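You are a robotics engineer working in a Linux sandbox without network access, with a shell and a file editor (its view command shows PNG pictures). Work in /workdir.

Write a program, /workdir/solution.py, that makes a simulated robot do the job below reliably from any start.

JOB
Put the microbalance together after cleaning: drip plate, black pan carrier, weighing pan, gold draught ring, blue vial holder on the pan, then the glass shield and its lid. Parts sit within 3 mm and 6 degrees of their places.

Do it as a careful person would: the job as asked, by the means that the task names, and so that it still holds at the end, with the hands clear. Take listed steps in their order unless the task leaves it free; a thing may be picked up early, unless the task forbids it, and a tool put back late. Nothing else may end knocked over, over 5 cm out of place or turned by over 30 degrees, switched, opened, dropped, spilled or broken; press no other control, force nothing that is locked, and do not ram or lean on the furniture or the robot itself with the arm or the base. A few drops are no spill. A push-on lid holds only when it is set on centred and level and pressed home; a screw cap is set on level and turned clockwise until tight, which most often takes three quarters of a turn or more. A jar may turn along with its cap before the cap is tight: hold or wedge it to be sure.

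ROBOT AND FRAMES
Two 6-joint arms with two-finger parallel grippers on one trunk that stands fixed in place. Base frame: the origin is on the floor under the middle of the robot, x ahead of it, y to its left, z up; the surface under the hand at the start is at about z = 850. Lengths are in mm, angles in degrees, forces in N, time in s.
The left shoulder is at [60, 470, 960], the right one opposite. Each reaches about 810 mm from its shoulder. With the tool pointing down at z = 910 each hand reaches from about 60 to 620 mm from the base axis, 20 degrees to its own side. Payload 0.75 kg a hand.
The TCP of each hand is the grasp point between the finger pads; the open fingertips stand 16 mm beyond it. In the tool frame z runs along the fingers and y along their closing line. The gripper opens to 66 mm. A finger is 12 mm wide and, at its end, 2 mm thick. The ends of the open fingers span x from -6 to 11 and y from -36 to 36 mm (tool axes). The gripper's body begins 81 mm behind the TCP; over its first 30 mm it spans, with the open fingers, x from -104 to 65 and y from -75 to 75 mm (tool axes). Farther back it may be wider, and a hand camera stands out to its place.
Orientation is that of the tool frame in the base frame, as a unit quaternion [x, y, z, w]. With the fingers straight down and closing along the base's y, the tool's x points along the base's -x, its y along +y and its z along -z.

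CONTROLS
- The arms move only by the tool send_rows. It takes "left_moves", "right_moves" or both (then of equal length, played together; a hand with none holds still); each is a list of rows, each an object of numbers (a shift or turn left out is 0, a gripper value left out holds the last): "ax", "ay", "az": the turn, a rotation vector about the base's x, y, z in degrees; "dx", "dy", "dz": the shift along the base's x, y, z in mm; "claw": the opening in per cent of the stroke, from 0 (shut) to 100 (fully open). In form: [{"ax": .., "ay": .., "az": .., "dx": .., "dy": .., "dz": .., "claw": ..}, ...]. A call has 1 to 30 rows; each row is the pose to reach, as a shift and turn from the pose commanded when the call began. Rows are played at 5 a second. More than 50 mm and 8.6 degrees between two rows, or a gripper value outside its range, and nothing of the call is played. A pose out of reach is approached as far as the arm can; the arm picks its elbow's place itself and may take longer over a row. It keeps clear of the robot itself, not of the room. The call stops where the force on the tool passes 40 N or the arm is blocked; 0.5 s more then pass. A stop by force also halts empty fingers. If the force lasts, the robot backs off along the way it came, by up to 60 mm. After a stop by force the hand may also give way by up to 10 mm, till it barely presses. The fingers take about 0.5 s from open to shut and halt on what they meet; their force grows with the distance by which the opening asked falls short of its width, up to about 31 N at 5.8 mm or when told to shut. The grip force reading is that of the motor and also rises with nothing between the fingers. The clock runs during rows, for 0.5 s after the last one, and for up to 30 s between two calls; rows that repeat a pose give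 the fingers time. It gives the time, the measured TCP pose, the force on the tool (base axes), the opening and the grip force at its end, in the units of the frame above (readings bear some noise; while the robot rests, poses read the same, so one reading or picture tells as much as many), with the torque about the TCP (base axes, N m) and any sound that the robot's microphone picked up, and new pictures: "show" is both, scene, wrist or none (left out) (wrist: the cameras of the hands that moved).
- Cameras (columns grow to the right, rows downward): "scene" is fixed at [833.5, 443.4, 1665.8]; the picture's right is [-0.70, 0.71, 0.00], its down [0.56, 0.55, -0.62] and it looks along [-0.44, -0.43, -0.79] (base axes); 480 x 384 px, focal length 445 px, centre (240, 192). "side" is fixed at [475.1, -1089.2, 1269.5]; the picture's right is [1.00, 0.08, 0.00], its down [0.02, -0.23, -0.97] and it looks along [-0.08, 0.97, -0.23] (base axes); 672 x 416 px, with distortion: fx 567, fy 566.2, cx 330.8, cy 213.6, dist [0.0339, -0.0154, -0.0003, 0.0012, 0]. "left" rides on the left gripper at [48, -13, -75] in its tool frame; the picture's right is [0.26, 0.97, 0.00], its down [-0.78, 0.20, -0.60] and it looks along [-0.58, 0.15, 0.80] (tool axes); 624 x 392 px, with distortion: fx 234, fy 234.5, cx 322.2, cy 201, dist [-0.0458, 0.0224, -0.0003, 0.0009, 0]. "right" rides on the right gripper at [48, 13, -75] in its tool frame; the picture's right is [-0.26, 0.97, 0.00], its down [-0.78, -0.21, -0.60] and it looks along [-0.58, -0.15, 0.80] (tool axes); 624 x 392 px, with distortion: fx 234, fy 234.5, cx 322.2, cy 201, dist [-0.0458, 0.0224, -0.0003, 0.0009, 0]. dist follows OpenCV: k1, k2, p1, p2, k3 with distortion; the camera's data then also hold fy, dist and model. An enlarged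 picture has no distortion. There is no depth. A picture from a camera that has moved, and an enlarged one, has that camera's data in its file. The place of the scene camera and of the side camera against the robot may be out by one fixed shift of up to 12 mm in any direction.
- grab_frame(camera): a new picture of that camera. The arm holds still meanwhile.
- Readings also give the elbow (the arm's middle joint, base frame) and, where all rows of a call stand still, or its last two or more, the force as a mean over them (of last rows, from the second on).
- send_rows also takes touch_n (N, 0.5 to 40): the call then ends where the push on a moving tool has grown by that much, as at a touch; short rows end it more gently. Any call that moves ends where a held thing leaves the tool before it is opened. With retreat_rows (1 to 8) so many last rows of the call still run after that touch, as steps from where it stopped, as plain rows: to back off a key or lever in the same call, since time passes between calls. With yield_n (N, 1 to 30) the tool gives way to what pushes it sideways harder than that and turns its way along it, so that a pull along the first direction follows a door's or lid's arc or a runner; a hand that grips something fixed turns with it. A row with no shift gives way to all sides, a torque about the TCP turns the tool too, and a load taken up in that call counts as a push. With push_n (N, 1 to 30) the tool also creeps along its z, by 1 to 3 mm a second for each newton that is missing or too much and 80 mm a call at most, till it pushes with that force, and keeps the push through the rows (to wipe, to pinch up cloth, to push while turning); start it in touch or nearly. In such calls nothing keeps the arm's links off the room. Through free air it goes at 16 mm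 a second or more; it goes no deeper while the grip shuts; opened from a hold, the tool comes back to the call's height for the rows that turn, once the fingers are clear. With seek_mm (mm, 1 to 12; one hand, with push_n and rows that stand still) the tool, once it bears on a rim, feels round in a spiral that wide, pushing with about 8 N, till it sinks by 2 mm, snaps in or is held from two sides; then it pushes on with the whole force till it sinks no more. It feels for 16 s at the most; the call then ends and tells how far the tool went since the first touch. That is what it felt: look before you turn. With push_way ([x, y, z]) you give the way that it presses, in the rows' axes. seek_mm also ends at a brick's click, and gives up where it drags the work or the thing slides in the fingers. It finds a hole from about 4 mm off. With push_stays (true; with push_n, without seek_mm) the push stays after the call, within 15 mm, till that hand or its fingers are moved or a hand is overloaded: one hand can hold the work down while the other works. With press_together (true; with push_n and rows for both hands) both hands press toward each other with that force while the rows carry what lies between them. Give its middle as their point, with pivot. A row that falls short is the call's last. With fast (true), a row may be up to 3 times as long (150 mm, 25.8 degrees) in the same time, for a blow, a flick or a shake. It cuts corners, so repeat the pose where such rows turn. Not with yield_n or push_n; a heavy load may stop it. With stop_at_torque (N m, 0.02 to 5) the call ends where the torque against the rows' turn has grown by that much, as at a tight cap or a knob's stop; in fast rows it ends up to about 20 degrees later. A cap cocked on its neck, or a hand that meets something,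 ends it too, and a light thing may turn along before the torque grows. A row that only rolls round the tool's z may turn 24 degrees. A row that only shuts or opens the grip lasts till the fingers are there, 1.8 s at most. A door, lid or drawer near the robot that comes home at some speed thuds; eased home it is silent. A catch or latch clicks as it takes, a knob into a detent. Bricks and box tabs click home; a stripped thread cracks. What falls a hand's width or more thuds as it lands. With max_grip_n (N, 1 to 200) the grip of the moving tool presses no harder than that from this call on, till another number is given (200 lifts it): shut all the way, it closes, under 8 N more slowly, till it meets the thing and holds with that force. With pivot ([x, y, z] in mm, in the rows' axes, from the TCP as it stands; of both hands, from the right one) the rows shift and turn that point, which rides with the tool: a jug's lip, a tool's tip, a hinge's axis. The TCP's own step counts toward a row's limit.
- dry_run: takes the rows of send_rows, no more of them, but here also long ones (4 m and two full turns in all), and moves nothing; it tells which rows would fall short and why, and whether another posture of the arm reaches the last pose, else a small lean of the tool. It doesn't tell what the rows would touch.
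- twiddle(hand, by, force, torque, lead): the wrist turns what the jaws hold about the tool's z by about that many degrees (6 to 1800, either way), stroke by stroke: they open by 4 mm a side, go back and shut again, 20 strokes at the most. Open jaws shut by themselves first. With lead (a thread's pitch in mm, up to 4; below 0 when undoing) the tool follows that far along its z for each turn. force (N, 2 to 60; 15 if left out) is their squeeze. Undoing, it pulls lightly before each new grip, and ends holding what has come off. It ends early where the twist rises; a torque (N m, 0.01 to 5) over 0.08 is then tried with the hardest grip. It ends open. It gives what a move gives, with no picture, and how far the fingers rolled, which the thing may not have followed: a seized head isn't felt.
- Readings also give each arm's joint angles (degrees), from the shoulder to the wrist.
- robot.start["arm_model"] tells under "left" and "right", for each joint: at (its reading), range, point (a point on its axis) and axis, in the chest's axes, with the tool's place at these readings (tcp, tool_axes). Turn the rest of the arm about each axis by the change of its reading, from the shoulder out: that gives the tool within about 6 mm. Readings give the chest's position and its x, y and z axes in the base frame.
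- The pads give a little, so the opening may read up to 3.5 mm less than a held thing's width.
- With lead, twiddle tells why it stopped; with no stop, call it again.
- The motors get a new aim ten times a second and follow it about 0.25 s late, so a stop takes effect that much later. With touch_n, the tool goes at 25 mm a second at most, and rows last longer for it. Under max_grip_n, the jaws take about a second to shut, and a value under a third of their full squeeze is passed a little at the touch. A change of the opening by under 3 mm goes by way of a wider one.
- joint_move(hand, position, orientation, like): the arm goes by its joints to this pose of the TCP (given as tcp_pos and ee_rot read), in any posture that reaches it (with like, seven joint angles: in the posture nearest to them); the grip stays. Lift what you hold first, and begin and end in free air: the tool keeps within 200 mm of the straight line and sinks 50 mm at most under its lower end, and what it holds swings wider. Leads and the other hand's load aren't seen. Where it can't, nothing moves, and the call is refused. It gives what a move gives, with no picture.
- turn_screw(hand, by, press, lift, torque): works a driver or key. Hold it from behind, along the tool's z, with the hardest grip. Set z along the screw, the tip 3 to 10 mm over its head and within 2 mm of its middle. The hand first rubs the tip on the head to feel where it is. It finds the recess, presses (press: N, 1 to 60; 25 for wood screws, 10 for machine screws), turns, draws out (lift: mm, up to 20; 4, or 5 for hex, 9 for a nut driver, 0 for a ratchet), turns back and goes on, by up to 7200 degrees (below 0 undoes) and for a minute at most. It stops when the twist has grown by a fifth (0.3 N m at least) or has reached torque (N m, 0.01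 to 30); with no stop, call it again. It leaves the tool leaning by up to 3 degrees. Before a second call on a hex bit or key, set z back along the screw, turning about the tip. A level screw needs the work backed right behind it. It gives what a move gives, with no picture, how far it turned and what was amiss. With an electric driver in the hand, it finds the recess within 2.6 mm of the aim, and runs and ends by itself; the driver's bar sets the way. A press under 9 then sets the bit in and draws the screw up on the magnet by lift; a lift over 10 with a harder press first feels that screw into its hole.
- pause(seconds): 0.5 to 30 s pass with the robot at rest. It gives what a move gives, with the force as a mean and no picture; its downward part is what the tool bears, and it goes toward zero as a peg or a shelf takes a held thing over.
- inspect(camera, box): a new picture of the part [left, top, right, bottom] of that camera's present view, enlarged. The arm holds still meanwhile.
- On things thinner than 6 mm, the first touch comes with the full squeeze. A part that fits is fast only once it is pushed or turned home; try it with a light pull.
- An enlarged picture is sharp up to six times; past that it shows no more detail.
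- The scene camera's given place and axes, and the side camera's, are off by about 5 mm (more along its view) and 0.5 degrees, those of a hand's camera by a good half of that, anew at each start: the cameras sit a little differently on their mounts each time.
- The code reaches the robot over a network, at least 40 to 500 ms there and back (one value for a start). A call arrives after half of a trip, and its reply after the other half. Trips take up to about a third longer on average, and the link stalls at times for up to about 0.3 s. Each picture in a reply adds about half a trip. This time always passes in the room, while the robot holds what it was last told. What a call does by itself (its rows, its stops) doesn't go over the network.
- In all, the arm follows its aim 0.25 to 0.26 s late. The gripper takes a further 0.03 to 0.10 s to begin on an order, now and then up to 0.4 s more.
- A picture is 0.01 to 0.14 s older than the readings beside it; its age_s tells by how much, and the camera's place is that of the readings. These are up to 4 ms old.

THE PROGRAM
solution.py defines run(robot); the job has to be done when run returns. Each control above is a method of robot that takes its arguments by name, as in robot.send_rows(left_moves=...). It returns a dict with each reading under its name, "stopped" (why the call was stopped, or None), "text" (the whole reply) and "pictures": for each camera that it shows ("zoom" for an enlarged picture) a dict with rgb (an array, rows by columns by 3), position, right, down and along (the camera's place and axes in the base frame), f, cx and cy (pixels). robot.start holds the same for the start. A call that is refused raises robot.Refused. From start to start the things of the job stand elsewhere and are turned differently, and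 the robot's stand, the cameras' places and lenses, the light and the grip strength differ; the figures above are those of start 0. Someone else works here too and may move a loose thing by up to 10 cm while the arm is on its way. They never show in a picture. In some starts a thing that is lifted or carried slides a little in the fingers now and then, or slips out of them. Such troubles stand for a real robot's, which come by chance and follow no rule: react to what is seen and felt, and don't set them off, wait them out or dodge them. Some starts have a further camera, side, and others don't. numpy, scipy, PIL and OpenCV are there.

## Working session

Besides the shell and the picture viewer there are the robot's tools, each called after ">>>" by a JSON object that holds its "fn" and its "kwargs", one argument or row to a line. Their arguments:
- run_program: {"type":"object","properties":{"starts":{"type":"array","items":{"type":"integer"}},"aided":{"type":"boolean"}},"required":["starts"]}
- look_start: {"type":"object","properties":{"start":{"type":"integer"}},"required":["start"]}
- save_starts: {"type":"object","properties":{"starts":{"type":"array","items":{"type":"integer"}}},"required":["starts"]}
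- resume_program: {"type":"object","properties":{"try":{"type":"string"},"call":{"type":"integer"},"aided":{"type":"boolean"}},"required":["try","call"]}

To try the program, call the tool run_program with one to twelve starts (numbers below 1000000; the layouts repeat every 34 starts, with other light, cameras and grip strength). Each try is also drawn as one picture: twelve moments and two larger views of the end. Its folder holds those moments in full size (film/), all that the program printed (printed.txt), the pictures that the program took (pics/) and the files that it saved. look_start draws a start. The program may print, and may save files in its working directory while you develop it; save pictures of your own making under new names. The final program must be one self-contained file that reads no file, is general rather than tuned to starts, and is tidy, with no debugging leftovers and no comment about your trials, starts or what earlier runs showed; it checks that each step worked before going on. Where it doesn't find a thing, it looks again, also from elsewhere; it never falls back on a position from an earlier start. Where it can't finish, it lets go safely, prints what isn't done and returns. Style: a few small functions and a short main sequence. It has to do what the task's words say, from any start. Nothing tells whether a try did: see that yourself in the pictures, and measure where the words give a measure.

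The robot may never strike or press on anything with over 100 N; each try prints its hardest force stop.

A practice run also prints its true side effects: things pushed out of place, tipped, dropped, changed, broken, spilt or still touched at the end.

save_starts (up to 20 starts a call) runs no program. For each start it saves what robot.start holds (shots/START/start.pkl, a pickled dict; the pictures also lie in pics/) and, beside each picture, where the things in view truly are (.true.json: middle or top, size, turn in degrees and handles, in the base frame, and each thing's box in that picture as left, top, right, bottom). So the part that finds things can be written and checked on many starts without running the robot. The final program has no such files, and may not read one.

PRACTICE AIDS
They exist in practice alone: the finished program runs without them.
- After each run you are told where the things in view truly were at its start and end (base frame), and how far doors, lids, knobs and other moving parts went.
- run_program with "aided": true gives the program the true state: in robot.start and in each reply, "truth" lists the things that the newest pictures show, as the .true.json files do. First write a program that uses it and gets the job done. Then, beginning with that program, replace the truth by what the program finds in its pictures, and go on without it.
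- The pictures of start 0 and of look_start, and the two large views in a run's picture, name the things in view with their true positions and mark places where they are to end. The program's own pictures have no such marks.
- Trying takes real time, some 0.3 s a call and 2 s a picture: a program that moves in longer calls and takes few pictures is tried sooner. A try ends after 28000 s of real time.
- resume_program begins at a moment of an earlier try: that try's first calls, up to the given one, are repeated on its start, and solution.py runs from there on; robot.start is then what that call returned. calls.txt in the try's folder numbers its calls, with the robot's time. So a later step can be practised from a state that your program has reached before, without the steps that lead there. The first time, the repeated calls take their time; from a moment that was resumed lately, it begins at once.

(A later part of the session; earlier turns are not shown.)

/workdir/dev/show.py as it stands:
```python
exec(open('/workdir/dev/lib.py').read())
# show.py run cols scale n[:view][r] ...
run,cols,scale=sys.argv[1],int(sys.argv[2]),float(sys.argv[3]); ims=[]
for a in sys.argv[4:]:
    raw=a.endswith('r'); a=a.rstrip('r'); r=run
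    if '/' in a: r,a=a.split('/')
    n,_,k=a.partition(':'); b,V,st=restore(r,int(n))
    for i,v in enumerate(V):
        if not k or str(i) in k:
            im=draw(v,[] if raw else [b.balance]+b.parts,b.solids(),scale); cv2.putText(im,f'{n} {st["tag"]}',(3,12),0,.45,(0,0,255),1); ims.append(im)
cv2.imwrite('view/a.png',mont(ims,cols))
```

>>> {"fn": "run_program", "kwargs": {
  "starts": [10,12,14,18,19,20,22,24,25,27,28,30],
  "aided": true
}}

```text
start 10: the program ran to its end; ended at 576 s after 349 calls; force stops 0; side effects: none; picture: runs/013_start10/film.png
truly, at the start (base frame, mm): drip plate middle [557.0, -224.0, 857.0], turned -174.0 degrees; pan carrier middle [500.0, -115.0, 862.0], turned -170.0 degrees; weighing pan middle [335.0, -15.0, 857.0], turned 57.0 degrees; draught ring middle [422.0, -201.0, 873.0], turned 140.0 degrees; vial holder middle [393.0, -119.0, 870.0], turned 12.0 degrees; glass shield middle [371.0, 244.0, 900.0], turned 72.0 degrees; shield lid middle [542.0, 138.0, 866.0], turned 174.0 degrees; cell light button middle [608.0, -210.0, 1140.0], slid to -0.0 (shut 0.0, open 2.0); microbalance middle [505.0, -10.0, 893.0], turned -90.0 degrees; tube cap middle [765.0, -263.0, 967.0], turned -140.0 degrees; top drawer middle [469.0, -475.0, 736.0], slid to 0.0 (shut 0.0, open 475.0); tube cap middle [765.0, -325.0, 967.0], turned -118.0 degrees
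truly, at the end (base frame, mm): drip plate middle [532.0, -10.0, 909.0], turned -158.0 degrees; pan carrier middle [533.0, -10.0, 930.0], turned 128.0 degrees; weighing pan middle [533.0, -9.0, 944.0], turned 72.0 degrees; draught ring middle [533.0, -11.0, 928.0], turned -175.0 degrees; vial holder middle [533.0, -10.0, 965.0], turned 22.0 degrees; glass shield middle [533.0, -10.0, 952.0], turned 53.0 degrees; shield lid middle [533.0, -10.0, 1011.0], turned -171.0 degrees
truly, parts that move: cell light button slides from 0 (shut) to 2 (open) mm: -0 at the start, -0 to -0 on the way, -0 at the end; top drawer slides from 0 (shut) to 475 (open) mm: 0 at the start, 0 to 0 on the way, 0 at the end; tare key slides from 0 (shut) to 2 (open) mm: -0 at the start, -0 to -0 on the way, -0 at the end; scale power key slides from 0 (shut) to 2 (open) mm: -0 at the start, -0 to -0 on the way, -0 at the end; vortex cup slides from 0 (shut) to 3 (open) mm: -0 at the start, -0 to -0 on the way, -0 at the end
The balance is put together.
calls 349 pics 166 real 1213 cpu 131

start 12: the program ran to its end; ended at 617 s after 363 calls; force stops 0; side effects: none; picture: runs/013_start12/film.png
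truly, at the start (base frame, mm): drip plate middle [526.0, -6.0, 857.0], turned -98.0 degrees; pan carrier middle [297.0, 174.0, 862.0], turned -164.0 degrees; weighing pan middle [417.0, 48.0, 857.0], turned 123.0 degrees; draught ring middle [366.0, -87.0, 873.0], turned -31.0 degrees; vial holder middle [242.0, 86.0, 870.0], turned -5.0 degrees; glass shield middle [333.0, 482.0, 900.0], turned -141.0 degrees; shield lid middle [479.0, 379.0, 866.0], turned -4.0 degrees; microbalance middle [455.0, 190.0, 893.0], turned -90.0 degrees; cell light button middle [558.0, -10.0, 1140.0], slid to -0.0 (shut 0.0, open 2.0); top drawer middle [419.0, -275.0, 736.0], slid to 0.0 (shut 0.0, open 475.0); tube cap middle [715.0, -63.0, 967.0], turned -140.0 degrees
truly, at the end (base frame, mm): drip plate middle [483.0, 189.0, 909.0], turned -45.0 degrees; pan carrier middle [483.0, 190.0, 930.0], turned -134.0 degrees; weighing pan middle [483.0, 190.0, 944.0], turned 153.0 degrees; draught ring middle [483.0, 189.0, 928.0], turned -1.0 degrees; vial holder middle [483.0, 191.0, 965.0], turned 25.0 degrees; glass shield middle [483.0, 190.0, 952.0], turned 174.0 degrees; shield lid middle [483.0, 190.0, 1011.0], turned -18.0 degrees; vortex mixer key middle [659.0, -385.0, 876.0], slid to -0.0 (shut 0.0, open 2.0)
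truly, parts that move: cell light button slides from 0 (shut) to 2 (open) mm: -0 at the start, -0 to -0 on the way, -0 at the end; top drawer slides from 0 (shut) to 475 (open) mm: 0 at the start, 0 to 0 on the way, 0 at the end; tare key slides from 0 (shut) to 2 (open) mm: -0 at the start, -0 to -0 on the way, -0 at the end; scale power key slides from 0 (shut) to 2 (open) mm: -0 at the start, -0 to -0 on the way, -0 at the end; second drawer slides from 0 (shut) to 475 (open) mm: 0 at the start, 0 to 0 on the way, 0 at the end; vortex mixer key slides from 0 (shut) to 2 (open) mm: -0 at the start, -0 to -0 on the way, -0 at the end
the drip plate is not where it was
The balance is put together.
calls 363 pics 174 real 1369 cpu 190

start 14: the program ran to its end; ended at 557 s after 374 calls; force stops 0; side effects: none; picture: runs/013_start14/film.png
truly, at the start (base frame, mm): drip plate middle [523.0, -87.0, 857.0], turned -103.0 degrees; pan carrier middle [221.0, 199.0, 862.0], turned 49.0 degrees; weighing pan middle [304.0, 112.0, 857.0], turned -100.0 degrees; draught ring middle [444.0, 28.0, 873.0], turned -90.0 degrees; vial holder middle [281.0, -11.0, 870.0], turned -78.0 degrees; glass shield middle [313.0, 389.0, 900.0], turned 169.0 degrees; shield lid middle [488.0, 351.0, 866.0], turned -154.0 degrees; cell light button middle [558.0, -10.0, 1140.0], slid to -0.0 (shut 0.0, open 2.0); microbalance middle [455.0, 190.0, 893.0], turned -90.0 degrees; top drawer middle [419.0, -275.0, 736.0], slid to 0.0 (shut 0.0, open 475.0)
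truly, at the end (base frame, mm): drip plate middle [483.0, 190.0, 909.0], turned -77.0 degrees; pan carrier middle [483.0, 190.0, 930.0], turned 79.0 degrees; weighing pan middle [483.0, 190.0, 944.0], turned -69.0 degrees; draught ring middle [483.0, 189.0, 928.0], turned -75.0 degrees; vial holder middle [482.0, 189.0, 965.0], turned -53.0 degrees; glass shield middle [482.0, 190.0, 952.0], turned 155.0 degrees; shield lid middle [483.0, 190.0, 1011.0], turned -167.0 degrees; microbalance middle [455.0, 190.0, 893.0], turned -90.0 degrees; top drawer middle [419.0, -275.0, 736.0], slid to 0.0 (shut 0.0, open 475.0); vortex mixer key middle [659.0, -385.0, 876.0], slid to -0.0 (shut 0.0, open 2.0)
truly, parts that move: cell light button slides from 0 (shut) to 2 (open) mm: -0 at the start, -0 to -0 on the way, -0 at the end; top drawer slides from 0 (shut) to 475 (open) mm: 0 at the start, 0 to 0 on the way, 0 at the end; vortex mixer key slides from 0 (shut) to 2 (open) mm: -0 at the start, -0 to -0 on the way, -0 at the end; second drawer slides from 0 (shut) to 475 (open) mm: 0 at the start, 0 to 0 on the way, 0 at the end; tare key slides from 0 (shut) to 2 (open) mm: -0 at the start, -0 to -0 on the way, -0 at the end; scale power key slides from 0 (shut) to 2 (open) mm: -0 at the start, -0 to -0 on the way, -0 at the end
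The balance is put together.
calls 374 pics 185 real 1293 cpu 169

start 18: the program ran to its end; ended at 525 s after 347 calls; force stops 0; side effects: none; picture: runs/013_start18/film.png
truly, at the start (base frame, mm): drip plate middle [524.0, -171.0, 857.0], turned -145.0 degrees; pan carrier middle [262.0, -13.0, 862.0], turned 140.0 degrees; weighing pan middle [290.0, 74.0, 857.0], turned -14.0 degrees; draught ring middle [371.0, -174.0, 873.0], turned -126.0 degrees; vial holder middle [284.0, -144.0, 870.0], turned -99.0 degrees; glass shield middle [384.0, 271.0, 900.0], turned 31.0 degrees; shield lid middle [518.0, 198.0, 866.0], turned 87.0 degrees; microbalance middle [455.0, 40.0, 893.0], turned -90.0 degrees; cell light button middle [558.0, -160.0, 1140.0], slid to -0.0 (shut 0.0, open 2.0)
truly, at the end (base frame, mm): drip plate middle [482.0, 40.0, 909.0], turned -135.0 degrees; pan carrier middle [483.0, 40.0, 930.0], turned 171.0 degrees; weighing pan middle [483.0, 39.0, 944.0], turned 3.0 degrees; draught ring middle [482.0, 40.0, 928.0], turned -158.0 degrees; vial holder middle [482.0, 39.0, 965.0], turned -69.0 degrees; glass shield middle [483.0, 40.0, 952.0], turned 35.0 degrees; shield lid middle [483.0, 40.0, 1011.0], turned 87.0 degrees; cell light button middle [558.0, -160.0, 1140.0], slid to -0.0 (shut 0.0, open 2.0); vortex mixer key middle [659.0, -535.0, 876.0], slid to -0.0 (shut 0.0, open 2.0)
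truly, parts that move: cell light button slides from 0 (shut) to 2 (open) mm: -0 at the start, -0 to -0 on the way, -0 at the end; top drawer slides from 0 (shut) to 475 (open) mm: 0 at the start, 0 to 0 on the way, 0 at the end; vortex mixer key slides from 0 (shut) to 2 (open) mm: -0 at the start, -0 to -0 on the way, -0 at the end; tare key slides from 0 (shut) to 2 (open) mm: -0 at the start, -0 to -0 on the way, -0 at the end; scale power key slides from 0 (shut) to 2 (open) mm: -0 at the start, -0 to -0 on the way, -0 at the end; second drawer slides from 0 (shut) to 475 (open) mm: 0 at the start, 0 to 0 on the way, 0 at the end
The balance is put together.
calls 347 pics 166 real 1193 cpu 139

start 19: the program ran to its end; ended at 508 s after 346 calls; force stops 0; side effects: none; picture: runs/013_start19/film.png
truly, at the start (base frame, mm): drip plate middle [542.0, -30.0, 857.0], turned 97.0 degrees; pan carrier middle [487.0, 314.0, 862.0], turned -65.0 degrees; weighing pan middle [287.0, 214.0, 857.0], turned -145.0 degrees; draught ring middle [331.0, 33.0, 873.0], turned -62.0 degrees; vial holder middle [369.0, 158.0, 870.0], turned 43.0 degrees; glass shield middle [360.0, 356.0, 900.0], turned -123.0 degrees; shield lid middle [514.0, 446.0, 866.0], turned 124.0 degrees; microbalance middle [505.0, 190.0, 893.0], turned -90.0 degrees
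truly, at the end (base frame, mm): drip plate middle [533.0, 190.0, 909.0], turned 144.0 degrees; pan carrier middle [533.0, 190.0, 930.0], turned -35.0 degrees; weighing pan middle [533.0, 190.0, 944.0], turned -100.0 degrees; draught ring middle [533.0, 190.0, 928.0], turned -30.0 degrees; vial holder middle [532.0, 190.0, 965.0], turned 60.0 degrees; glass shield middle [534.0, 190.0, 952.0], turned -137.0 degrees; shield lid middle [534.0, 190.0, 1011.0], turned 95.0 degrees; microbalance middle [505.0, 190.0, 893.0], turned -90.0 degrees; top drawer middle [469.0, -275.0, 736.0], slid to 0.0 (shut 0.0, open 475.0)
truly, parts that move: top drawer slides from 0 (shut) to 475 (open) mm: 0 at the start, 0 to 0 on the way, 0 at the end; cell light button slides from 0 (shut) to 2 (open) mm: -0 at the start, -0 to -0 on the way, -0 at the end; tare key slides from 0 (shut) to 2 (open) mm: -0 at the start, -0 to -0 on the way, -0 at the end; scale power key slides from 0 (shut) to 2 (open) mm: -0 at the start, -0 to -0 on the way, -0 at the end; second drawer slides from 0 (shut) to 475 (open) mm: 0 at the start, 0 to 0 on the way, 0 at the end
the draught ring is not where it was
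The balance is put together.
calls 346 pics 174 real 1149 cpu 130

start 20: the program ran to its end; ended at 610 s after 350 calls; force stops 0; side effects: none; picture: runs/013_start20/film.png
truly, at the start (base frame, mm): drip plate middle [551.0, -28.0, 857.0], turned -77.0 degrees; pan carrier middle [307.0, 39.0, 862.0], turned 121.0 degrees; weighing pan middle [416.0, -3.0, 857.0], turned -161.0 degrees; draught ring middle [358.0, 135.0, 873.0], turned 98.0 degrees; vial holder middle [359.0, -85.0, 870.0], turned -88.0 degrees; glass shield middle [417.0, 287.0, 900.0], turned 172.0 degrees; shield lid middle [559.0, 329.0, 866.0], turned -116.0 degrees; microbalance middle [505.0, 140.0, 893.0], turned -90.0 degrees; cell light button middle [608.0, -60.0, 1140.0], slid to -0.0 (shut 0.0, open 2.0)
truly, at the end (base frame, mm): drip plate middle [533.0, 140.0, 909.0], turned -43.0 degrees; pan carrier middle [533.0, 140.0, 930.0], turned 151.0 degrees; weighing pan middle [533.0, 140.0, 944.0], turned -129.0 degrees; draught ring middle [534.0, 140.0, 928.0], turned 112.0 degrees; vial holder middle [533.0, 141.0, 965.0], turned -58.0 degrees; glass shield middle [533.0, 140.0, 952.0], turned 156.0 degrees; shield lid middle [534.0, 140.0, 1011.0], turned -134.0 degrees
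truly, parts that move: cell light button slides from 0 (shut) to 2 (open) mm: -0 at the start, -0 to -0 on the way, -0 at the end; top drawer slides from 0 (shut) to 475 (open) mm: 0 at the start, 0 to 0 on the way, 0 at the end; tare key slides from 0 (shut) to 2 (open) mm: -0 at the start, -0 to -0 on the way, -0 at the end; scale power key slides from 0 (shut) to 2 (open) mm: -0 at the start, -0 to -0 on the way, -0 at the end; second drawer slides from 0 (shut) to 475 (open) mm: 0 at the start, 0 to 0 on the way, 0 at the end
the weighing pan is not where it was
The balance is put together.
calls 350 pics 174 real 1333 cpu 195

start 22: the program ran to its end; ended at 636 s after 342 calls; force stops 0; side effects: none; picture: runs/013_start22/film.png
truly, at the start (base frame, mm): drip plate middle [561.0, -159.0, 857.0], turned -16.0 degrees; pan carrier middle [303.0, -58.0, 862.0], turned 10.0 degrees; weighing pan middle [345.0, 136.0, 857.0], turned 146.0 degrees; draught ring middle [277.0, -200.0, 873.0], turned 138.0 degrees; vial holder middle [370.0, -139.0, 870.0], turned 73.0 degrees; glass shield middle [405.0, 258.0, 900.0], turned 29.0 degrees; shield lid middle [552.0, 149.0, 866.0], turned -93.0 degrees; microbalance middle [505.0, -10.0, 893.0], turned -90.0 degrees; cell light button middle [608.0, -210.0, 1140.0], slid to -0.0 (shut 0.0, open 2.0)
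truly, at the end (base frame, mm): drip plate middle [533.0, -10.0, 909.0], turned -1.0 degrees; pan carrier middle [533.0, -10.0, 930.0], turned 27.0 degrees; weighing pan middle [533.0, -10.0, 944.0], turned 132.0 degrees; draught ring middle [534.0, -10.0, 928.0], turned 168.0 degrees; vial holder middle [534.0, -10.0, 965.0], turned 105.0 degrees; glass shield middle [533.0, -10.0, 952.0], turned -23.0 degrees; shield lid middle [534.0, -10.0, 1011.0], turned -141.0 degrees; top drawer middle [469.0, -475.0, 736.0], slid to 0.0 (shut 0.0, open 475.0); cell light button middle [608.0, -210.0, 1140.0], slid to -0.0 (shut 0.0, open 2.0)
truly, parts that move: cell light button slides from 0 (shut) to 2 (open) mm: -0 at the start, -0 to -0 on the way, -0 at the end; top drawer slides from 0 (shut) to 475 (open) mm: 0 at the start, 0 to 0 on the way, 0 at the end; tare key slides from 0 (shut) to 2 (open) mm: -0 at the start, -0 to -0 on the way, -0 at the end; scale power key slides from 0 (shut) to 2 (open) mm: -0 at the start, -0 to -0 on the way, -0 at the end; second drawer slides from 0 (shut) to 475 (open) mm: 0 at the start, 0 to 0 on the way, 0 at the end
The balance is put together.
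calls 342 pics 166 real 1384 cpu 245

start 24: the program ran to its end; ended at 543 s after 356 calls; force stops 0; side effects: none; picture: runs/013_start24/film.png
truly, at the start (base frame, mm): drip plate middle [524.0, -27.0, 857.0], turned 146.0 degrees; pan carrier middle [262.0, 61.0, 862.0], turned -74.0 degrees; weighing pan middle [378.0, 282.0, 857.0], turned -168.0 degrees; draught ring middle [339.0, -86.0, 873.0], turned -39.0 degrees; vial holder middle [324.0, 110.0, 870.0], turned -74.0 degrees; glass shield middle [255.0, 337.0, 900.0], turned -145.0 degrees; shield lid middle [501.0, 369.0, 866.0], turned 62.0 degrees; microbalance middle [455.0, 140.0, 893.0], turned -90.0 degrees
truly, at the end (base frame, mm): drip plate middle [483.0, 140.0, 909.0], turned 171.0 degrees; pan carrier middle [483.0, 140.0, 930.0], turned -58.0 degrees; weighing pan middle [484.0, 140.0, 944.0], turned -124.0 degrees; draught ring middle [483.0, 140.0, 928.0], turned -26.0 degrees; vial holder middle [484.0, 140.0, 965.0], turned -61.0 degrees; glass shield middle [483.0, 140.0, 952.0], turned -144.0 degrees; shield lid middle [484.0, 140.0, 1011.0], turned 31.0 degrees; microbalance middle [455.0, 140.0, 893.0], turned -90.0 degrees; vortex mixer key middle [659.0, -435.0, 876.0], slid to -0.0 (shut 0.0, open 2.0)
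truly, parts that move: top drawer slides from 0 (shut) to 475 (open) mm: 0 at the start, 0 to 0 on the way, 0 at the end; vortex cup slides from 0 (shut) to 3 (open) mm: -0 at the start, -0 to -0 on the way, -0 at the end; cell light button slides from 0 (shut) to 2 (open) mm: -0 at the start, -0 to -0 on the way, -0 at the end; tare key slides from 0 (shut) to 2 (open) mm: -0 at the start, -0 to -0 on the way, -0 at the end; scale power key slides from 0 (shut) to 2 (open) mm: -0 at the start, -0 to -0 on the way, -0 at the end; vortex mixer key slides from 0 (shut) to 2 (open) mm: -0 at the start, -0 to -0 on the way, -0 at the end; second drawer slides from 0 (shut) to 475 (open) mm: 0 at the start, 0 to 0 on the way, 0 at the end
the drip plate is not where it was
The balance is put together.
calls 356 pics 174 real 1185 cpu 139

start 25: the program ran to its end; ended at 641 s after 385 calls; force stops 0; side effects: none; picture: runs/013_start25/film.png
truly, at the start (base frame, mm): drip plate middle [530.0, -147.0, 857.0], turned 49.0 degrees; pan carrier middle [363.0, 50.0, 862.0], turned 131.0 degrees; weighing pan middle [376.0, 154.0, 857.0], turned 82.0 degrees; draught ring middle [353.0, -124.0, 873.0], turned 119.0 degrees; vial holder middle [318.0, -29.0, 870.0], turned 140.0 degrees; glass shield middle [371.0, 271.0, 900.0], turned 50.0 degrees; shield lid middle [517.0, 302.0, 866.0], turned -94.0 degrees; microbalance middle [505.0, 40.0, 893.0], turned -90.0 degrees; cell light button middle [608.0, -160.0, 1140.0], slid to -0.0 (shut 0.0, open 2.0)
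truly, at the end (base frame, mm): drip plate middle [533.0, 39.0, 909.0], turned 22.0 degrees; pan carrier middle [533.0, 40.0, 930.0], turned 168.0 degrees; weighing pan middle [534.0, 39.0, 944.0], turned 22.0 degrees; draught ring middle [532.0, 39.0, 928.0], turned 147.0 degrees; vial holder middle [533.0, 39.0, 965.0], turned 156.0 degrees; glass shield middle [533.0, 39.0, 952.0], turned 15.0 degrees; shield lid middle [533.0, 39.0, 1011.0], turned -154.0 degrees; top drawer middle [469.0, -425.0, 736.0], slid to 0.0 (shut 0.0, open 475.0); cell light button middle [608.0, -160.0, 1140.0], slid to -0.0 (shut 0.0, open 2.0)
truly, parts that move: cell light button slides from 0 (shut) to 2 (open) mm: -0 at the start, -0 to -0 on the way, -0 at the end; top drawer slides from 0 (shut) to 475 (open) mm: 0 at the start, 0 to 0 on the way, 0 at the end; tare key slides from 0 (shut) to 2 (open) mm: -0 at the start, -0 to -0 on the way, -0 at the end; scale power key slides from 0 (shut) to 2 (open) mm: -0 at the start, -0 to -0 on the way, -0 at the end; second drawer slides from 0 (shut) to 475 (open) mm: 0 at the start, 0 to 0 on the way, 0 at the end
the draught ring is not where it was
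The balance is put together.
calls 385 pics 181 real 1311 cpu 180

start 27: the program ran to its end; ended at 601 s after 390 calls; force stops 0; side effects: none; picture: runs/013_start27/film.png
truly, at the start (base frame, mm): drip plate middle [503.0, -5.0, 857.0], turned 144.0 degrees; pan carrier middle [423.0, -139.0, 862.0], turned 60.0 degrees; weighing pan middle [291.0, -89.0, 857.0], turned 66.0 degrees; draught ring middle [279.0, 24.0, 873.0], turned -72.0 degrees; vial holder middle [399.0, 28.0, 870.0], turned 101.0 degrees; glass shield middle [309.0, 301.0, 900.0], turned -32.0 degrees; shield lid middle [475.0, 296.0, 866.0], turned -117.0 degrees; microbalance middle [455.0, 140.0, 893.0], turned -90.0 degrees; cell light button middle [558.0, -60.0, 1140.0], slid to -0.0 (shut 0.0, open 2.0)
truly, at the end (base frame, mm): drip plate middle [483.0, 140.0, 909.0], turned 144.0 degrees; pan carrier middle [483.0, 140.0, 930.0], turned 106.0 degrees; weighing pan middle [484.0, 140.0, 944.0], turned 81.0 degrees; draught ring middle [483.0, 140.0, 928.0], turned -58.0 degrees; vial holder middle [484.0, 140.0, 965.0], turned 101.0 degrees; glass shield middle [483.0, 140.0, 952.0], turned -34.0 degrees; shield lid middle [483.0, 140.0, 1011.0], turned -135.0 degrees; microbalance middle [455.0, 140.0, 893.0], turned -90.0 degrees
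truly, parts that move: cell light button slides from 0 (shut) to 2 (open) mm: -0 at the start, -0 to -0 on the way, -0 at the end; top drawer slides from 0 (shut) to 475 (open) mm: 0 at the start, 0 to 0 on the way, 0 at the end; second drawer slides from 0 (shut) to 475 (open) mm: 0 at the start, 0 to 0 on the way, 0 at the end; vortex mixer key slides from 0 (shut) to 2 (open) mm: -0 at the start, -0 to -0 on the way, -0 at the end; vortex cup slides from 0 (shut) to 3 (open) mm: -0 at the start, -0 to -0 on the way, -0 at the end; tare key slides from 0 (shut) to 2 (open) mm: -0 at the start, -0 to -0 on the way, -0 at the end; scale power key slides from 0 (shut) to 2 (open) mm: -0 at the start, -0 to -0 on the way, -0 at the end
The balance is put together.
calls 390 pics 185 real 1295 cpu 164

start 28: the program ran to its end; ended at 515 s after 351 calls; force stops 0; side effects: none; picture: runs/013_start28/film.png
truly, at the start (base frame, mm): drip plate middle [477.0, 23.0, 857.0], turned -117.0 degrees; pan carrier middle [355.0, 37.0, 862.0], turned 19.0 degrees; weighing pan middle [330.0, 204.0, 857.0], turned -66.0 degrees; draught ring middle [316.0, 400.0, 873.0], turned 93.0 degrees; vial holder middle [336.0, 134.0, 870.0], turned 101.0 degrees; glass shield middle [435.0, 493.0, 900.0], turned 44.0 degrees; shield lid middle [540.0, 335.0, 866.0], turned -100.0 degrees; cell light button middle [608.0, -10.0, 1140.0], slid to -0.0 (shut 0.0, open 2.0); microbalance middle [505.0, 190.0, 893.0], turned -90.0 degrees
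truly, at the end (base frame, mm): drip plate middle [533.0, 190.0, 909.0], turned -104.0 degrees; pan carrier middle [533.0, 190.0, 930.0], turned 50.0 degrees; weighing pan middle [533.0, 190.0, 944.0], turned -34.0 degrees; draught ring middle [533.0, 190.0, 928.0], turned 94.0 degrees; vial holder middle [533.0, 190.0, 965.0], turned 120.0 degrees; glass shield middle [534.0, 189.0, 952.0], turned -1.0 degrees; shield lid middle [533.0, 190.0, 1011.0], turned -112.0 degrees; microbalance middle [505.0, 190.0, 893.0], turned -90.0 degrees; top drawer middle [469.0, -275.0, 736.0], slid to 0.0 (shut 0.0, open 475.0)
truly, parts that move: cell light button slides from 0 (shut) to 2 (open) mm: -0 at the start, -0 to -0 on the way, -0 at the end; top drawer slides from 0 (shut) to 475 (open) mm: 0 at the start, 0 to 0 on the way, 0 at the end; second drawer slides from 0 (shut) to 475 (open) mm: 0 at the start, 0 to 0 on the way, 0 at the end; tare key slides from 0 (shut) to 2 (open) mm: -0 at the start, -0 to -0 on the way, -0 at the end; scale power key slides from 0 (shut) to 2 (open) mm: -0 at the start, -0 to -0 on the way, -0 at the end
The balance is put together.
calls 351 pics 165 real 1156 cpu 126

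start 30: the program ran to its end; ended at 619 s after 378 calls; force stops 0; side effects: none; picture: runs/013_start30/film.png
truly, at the start (base frame, mm): drip plate middle [492.0, -208.0, 857.0], turned 128.0 degrees; pan carrier middle [345.0, -216.0, 862.0], turned -109.0 degrees; weighing pan middle [363.0, 103.0, 857.0], turned 113.0 degrees; draught ring middle [337.0, -22.0, 873.0], turned 9.0 degrees; vial holder middle [307.0, -111.0, 870.0], turned 133.0 degrees; glass shield middle [385.0, 250.0, 900.0], turned -9.0 degrees; shield lid middle [554.0, 152.0, 866.0], turned -127.0 degrees; microbalance middle [505.0, -10.0, 893.0], turned -90.0 degrees; cell light button middle [608.0, -210.0, 1140.0], slid to -0.0 (shut 0.0, open 2.0)
truly, at the end (base frame, mm): drip plate middle [534.0, -10.0, 909.0], turned 115.0 degrees; pan carrier middle [533.0, -10.0, 930.0], turned -74.0 degrees; weighing pan middle [534.0, -10.0, 944.0], turned 83.0 degrees; draught ring middle [534.0, -11.0, 928.0], turned 27.0 degrees; vial holder middle [534.0, -10.0, 965.0], turned 154.0 degrees; glass shield middle [533.0, -10.0, 952.0], turned -34.0 degrees; shield lid middle [533.0, -10.0, 1011.0], turned -173.0 degrees; top drawer middle [469.0, -475.0, 736.0], slid to 0.0 (shut 0.0, open 475.0); cell light button middle [608.0, -210.0, 1140.0], slid to -0.0 (shut 0.0, open 2.0)
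truly, parts that move: cell light button slides from 0 (shut) to 2 (open) mm: -0 at the start, -0 to -0 on the way, -0 at the end; top drawer slides from 0 (shut) to 475 (open) mm: 0 at the start, 0 to 0 on the way, 0 at the end; tare key slides from 0 (shut) to 2 (open) mm: -0 at the start, -0 to -0 on the way, -0 at the end; second drawer slides from 0 (shut) to 475 (open) mm: 0 at the start, 0 to 0 on the way, 0 at the end; scale power key slides from 0 (shut) to 2 (open) mm: -0 at the start, -0 to -0 on the way, -0 at the end
the weighing pan is not where it was
The balance is put together.
calls 378 pics 187 real 1365 cpu 185
```

```bash
cd /workdir && cp -r src src_v3 && python dev/digest.py 013 | grep "<<\|==\|ERR\|x[0-9]" | cut -c1-330
```

```text
== 013_start10
[252] shield L45 c7 sight_hand38.55 P39.68 s1 P40.71 s4 <<264 MOVED glass shield [371.0, 244.0, 900.0] [365.0, 245.0, 900.0] 1>> G3.9 L41.70(-8.3,6.4,128 l2 t46) s11 L42.70(0.0,0.1,67 l2 t46) s3 L43.69(-0.2,0.1,52 l0 t46) R44.83 => True [-0.2 -0.1 0.1] 0.0
== 013_start12
[14] plate L30 c1 sight_hand2.54 <<19 MOVED drip plate [526.0, -6.0, 857.0] [484.0, -71.0, 857.0] 0>> P3.08x2 <<20 TROUBLE the drip plate is not where it was>> <<30 found drip plate True [487.3 -79.1 850. ] 0 0 TRUE [[484.0, -71.0, 857.0], 0]>>
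== 013_start14
[55] plate L20 c0 sight_hand9.44x3 P10.43x2 s1 P11.47x2 s5 G1.4 L12.60(-4.5,0.7,111 l1 t20) s4 L13.65(-1.3,0.8,70 l0 t20) s4 L14.66(0.1,0.2,52 l0 t20) R15.68 => True [0.3 0.1 0. ] 0.1
== 013_start18
== 013_start19
[154] ring L20 c0 <<156 MOVED draught ring [331.0, 33.0, 873.0] [295.0, -28.0, 873.0] 0>> P24.09x2 <<157 TROUBLE the draught ring is not where it was>> <<166 found draught ring True [289.7 -27.7 850. ] 0 0 TRUE [[295.0, -28.0, 873.0], 0]>>
== 013_start20
[14] plate L40 c5 sight_hand2.43x3 P3.51 s1 P4.60 s3 G1.1 L5.60(0.2,-0.7,105 l3 t42) s4 L6.63(0.9,3.4,70 l1 t42) s5 L7.67(0.1,0.4,52 l0 t42) R8.73 => True [ 0.1 0.4 -0. ] 0.0
[106] pan L20 c0 <<109 MOVED weighing pan [416.0, -3.0, 857.0] [450.0, -47.0, 857.0] 0>> P17.03x3 <<110 TROUBLE the weighing pan is not where it was>> <<120 found weighing pan True [448.5 -48.1 850. ] 0 0 TRUE [[450.0, -47.0, 857.0], 0]>>
[120] pan L30 c1 P19.52 s1 P20.52 s3 G48.4 L21.49x10(1.7,-3.7,120 l3 t32) s6 L22.51(1.0,1.8,98 l1 t32) s3 L23.49x11(0.1,-0.2,87 l2 t32) R24.62 => True [-0.2 0.3 0.5] 0.2
== 013_start22
[14] plate R30 c1 sight_hand2.51 P3.49x2 s1 P4.51 s3 G2.3 L5.55(-4.4,2.5,109 l0 t30) s6 L6.63(-0.5,0.0,68 l1 t30) s3 L7.65(0.4,-0.3,52 l0 t30) R8.69 => True [ 0.4 -0.4 -0. ] 0.1
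[59] carrier R35 c3 P10.67 s1 P11.67 s4 G36.5 L12.49x10(-4.1,1.8,121 l1 t36) s3 L13.55(0.6,-0.7,93 l0 t36) s10 L14.61(0.4,0.3,68 l1 t36) R15.63 => True [0.2 0.1 0. ] 0.3
[107] pan R35 c2 P17.56 s1 P18.56 s5 G49.0 L19.44x10(1.7,-2.5,118 l0 t35) s4 L20.48x11(0.1,-0.3,100 l0 t35) s6 L21.50(0.0,0.3,88 l1 t35) R22.54 => True [0.1 0.3 0.5] 0.1
[201] holder R35 c3 P31.61 s1 P32.60 s6 G18.3 L33.39x10(-5.4,0.8,140 l1 t34) s4 L34.43x11(-0.1,0.1,108 l1 t35) s4 L35.41x11(0.3,0.2,95 l0 t36) R36.56 => True [1. 0.1 0.5] 0.2
[246] shield L45 c7 sight_hand38.60 P39.73x2 s1 P40.74 s4 <<258 MOVED glass shield [405.0, 258.0, 900.0] [401.0, 258.0, 901.0] 1>> G2.9 L41.78(-11.9,-5.8,133 l3 t45) s6 L42.81(1.0,-0.0,65 l1 t45) s6 L43.84(0.1,-0.6,52 l0 t45) R44.79 => True [ 0. -0.3 0.1] 0.0
== 013_start24
[14] plate L35 c3 sight_hand2.53 <<18 MOVED drip plate [524.0, -27.0, 857.0] [465.0, -75.0, 857.0] 0>> P3.09x4 <<19 TROUBLE the drip plate is not where it was>> <<29 found drip plate True [459.5 -84.9 850. ] 0 0 TRUE [[465.0, -75.0, 857.0], 0]>>
== 013_start25
[65] carrier L30 c1 sight_hand10.68 P11.71 s1 P12.75 s4 G36.3 L13.73(0.7,4.3,125 l3 t33) s4 L14.73(-0.5,0.7,92 l1 t33) s5 L15.73(0.5,-0.3,84 l1 t33) <<97 BLOCKED [ 0.5 -0.3 16. ]>> s1 L16.73(0.8,-0.7,94 l0 t34) s6 L17.74(0.1,-0.3,68 l1 t34) R18.70 => True [-0.1 -0.1 -0.1] 0.2
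[168] ring L35 c2 <<170 MOVED draught ring [353.0, -124.0, 873.0] [335.0, -135.0, 873.0] 0>> <<171 MOVED draught ring [335.0, -135.0, 873.0] [297.0, -159.0, 873.0] 0>> P27.05x2 <<172 TROUBLE the draught ring is not where it was>> <<182 found draught ring True [ 293.8 -152.8 850. ] 0 0 TRUE [[297.0, -159.0, 873.0], 0]>>
[182] ring L40 c4 P29.72 s1 P30.79 s10 G61.0 L31.34x10(3.3,3.6,108 l2 t35) s7 L32.37x11(-1.2,2.1,66 l3 t42 ERR1.7) s5 L33.60(-0.8,-0.2,56 l2 t44) R34.75 => True [-0.9 -0.4 -0. ] 0.2
[282] shield L35 c3 P43.80 s1 P44.77 s5 <<293 MOVED glass shield [371.0, 271.0, 900.0] [368.0, 270.0, 901.0] 1>> G3.0 L45.80(-8.0,6.4,126 l2 t36) s10 L46.78(0.3,-0.7,68 l1 t36) s8 L47.82(-0.4,0.0,52 l0 t36) R48.83 => True [-0.4 0.1 0. ] 0.0
== 013_start27
== 013_start28
[14] plate L20 c0 sight_hand2.49x3 P3.52 s1 P4.54 s5 G1.7 L5.61(-1.8,-2.9,109 l2 t22) s6 L6.66(-0.7,-0.7,67 l0 t22) s8 L7.69(-0.1,-0.6,53 l1 t22) R8.71 => True [ 0.3 -0.3 -0. ] 0.0
== 013_start30
[14] plate R35 c3 sight_hand2.65 P3.65x2 s1 P4.71 s3 G2.2 L5.71(-7.4,-0.2,113 l3 t36) s7 L6.71(1.3,-0.2,69 l0 t36) s5 L7.77(0.8,0.2,53 l1 t36) R8.72 => True [ 0.4 0.5 -0. ] 0.0
[64] carrier R35 c4 P10.75 s1 P11.77 s5 G36.3 L12.70(2.6,2.5,133 l2 t36) s2 L13.73(-0.5,-0.8,89 l1 t36) s5 L14.74(-0.9,0.1,89 l0 t36) <<94 BLOCKED [-0.9 0.1 21.2]>> s1 L15.72(-0.1,0.0,92 l0 t36) s4 L16.77(0.4,0.2,68 l1 t36) R17.74 => True [0.2 0.1 0. ] 0.1
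[119] pan L35 c3 sight_hand19.58 <<123 MOVED weighing pan [363.0, 103.0, 857.0] [317.0, 62.0, 857.0] 0>> P20.00x3 <<124 TROUBLE the weighing pan is not where it was>> <<133 found weighing pan True [318.2 68.7 850. ] 0 0 TRUE [[317.0, 62.0, 857.0], 0]>>
[133] pan L40 c6 P22.56 s1 P23.55 s4 G48.8 L24.52(-9.6,2.1,129 l1 t41) s4 L25.45x11(0.3,0.4,98 l1 t42) s3 L26.60(0.6,-0.1,87 l0 t41) R27.61 => True [ 0.5 -0. 0.5] 0.2
[272] shield L45 c7 P43.69 s1 P44.71 s4 <<282 MOVED glass shield [385.0, 250.0, 900.0] [381.0, 253.0, 902.0] 3>> G3.3 L45.68(-9.9,3.9,123 l1 t44) s9 L46.70(0.5,1.7,65 l1 t44) s5 L47.67(0.7,-0.9,52 l0 t44) R48.80 => True [ 0.6 -0.7 0.1] 0.1
[322] lid L45 c7 P50.69 s1 P51.71 s4 G22.9 L52.56(-10.8,4.2,184 l2 t46) s3 L53.62(-0.5,0.6,155 l1 t46) s4 L54.65(0.3,-0.2,147 l0 t46) <<351 BLOCKED [ 0.3 -0.2 2.2]>> s1 L55.60(0.6,-0.5,159 l0 t46) s6 L56.65(-0.2,0.3,145 l0 t46) R57.74 => True [0.1 0.4 0. ] 0.0
```

```bash
cd /workdir && grep -n "look3[0-3]" runs/013_start25/trace.txt | cut -c1-260; grep -n "look3[3-5]" runs/013_start22/trace.txt | cut -c1-260; python dev/show.py 013_start25 3 0.9 31 32 013_start22/33
```

```text
302:[188] look30 sight_part ring:0.79 bias [ 3.3 -1.5 -7.4] [ 1.3 -0.2 -1.4]
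348:[205] look31 sight_load ring:0.30,0.72,0.76 balance:0.19,0.68,0.64 bias [4.9 3.7 1.3] [ 1.5  6.1 -1.7] part [  3.3   3.6 108.3] lean 1.7 pad [ 2.6  0.1 44.2] tilt 35.3 roll -0.5 TRUE [  3.6   2.6 108. ] 2
381:[215] look32 sight_load ring:0.74,0.34,0.27 balance:0.21,0.68,0.72 bias [ 3.3  4.8 -2.3] [ 1.6  5.  -1.8] part [-1.2  2.1 66.3] lean 3.0 pad [-0.5 -0.2 49.5] tilt 41.5 roll 0.1 TRUE [-2.   0.7 68. ] 2
398:[223] look33 sight_load ring:0.73,0.55,0.49 balance:0.23,0.69,0.70 bias [ 4.   3.4 -4.5] [ 1.2  1.6 -1.6] part [-0.8 -0.2 55.6] lean 1.9 pad [-0.7 -0.2 49.5] tilt 43.6 roll 0.0 TRUE [-0.3 -1.3 56. ] 3
395:[218] look33 sight_load holder:0.35,0.56,0.50 balance:0.47,0.73,0.75 bias [ 7.7 -0.2 -5.9] [-0.5  0.4 -1.4] part [ -5.4   0.8 140. ] lean 0.8 pad [ 1.6  0.3 26.5] tilt 34.5 roll 0.1 TRUE [ -5.9   0.3 140. ] 1
419:[225] look34 sight_load holder:0.37,0.58,0.49 balance:0.52,0.74,0.73 bias [ 7.8 -0.2 -5.3] [-0.6  0.3 -1.3] part [ -0.1   0.1 108.5] lean 0.6 pad [ 1.9  0.1 26.4] tilt 34.6 roll 0.2 TRUE [  0.2   0.2 108. ] 1
443:[232] look35 sight_load holder:0.35,0.56,0.40 balance:0.52,0.74,0.73 bias [ 8.3 -0.4 -5.5] [-0.6  0.2 -1.3] part [ 0.3  0.2 94.6] lean 0.5 pad [ 1.9  0.1 26.4] tilt 36.0 roll 0.4 TRUE [-0.1 -0.2 95. ] 1
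```

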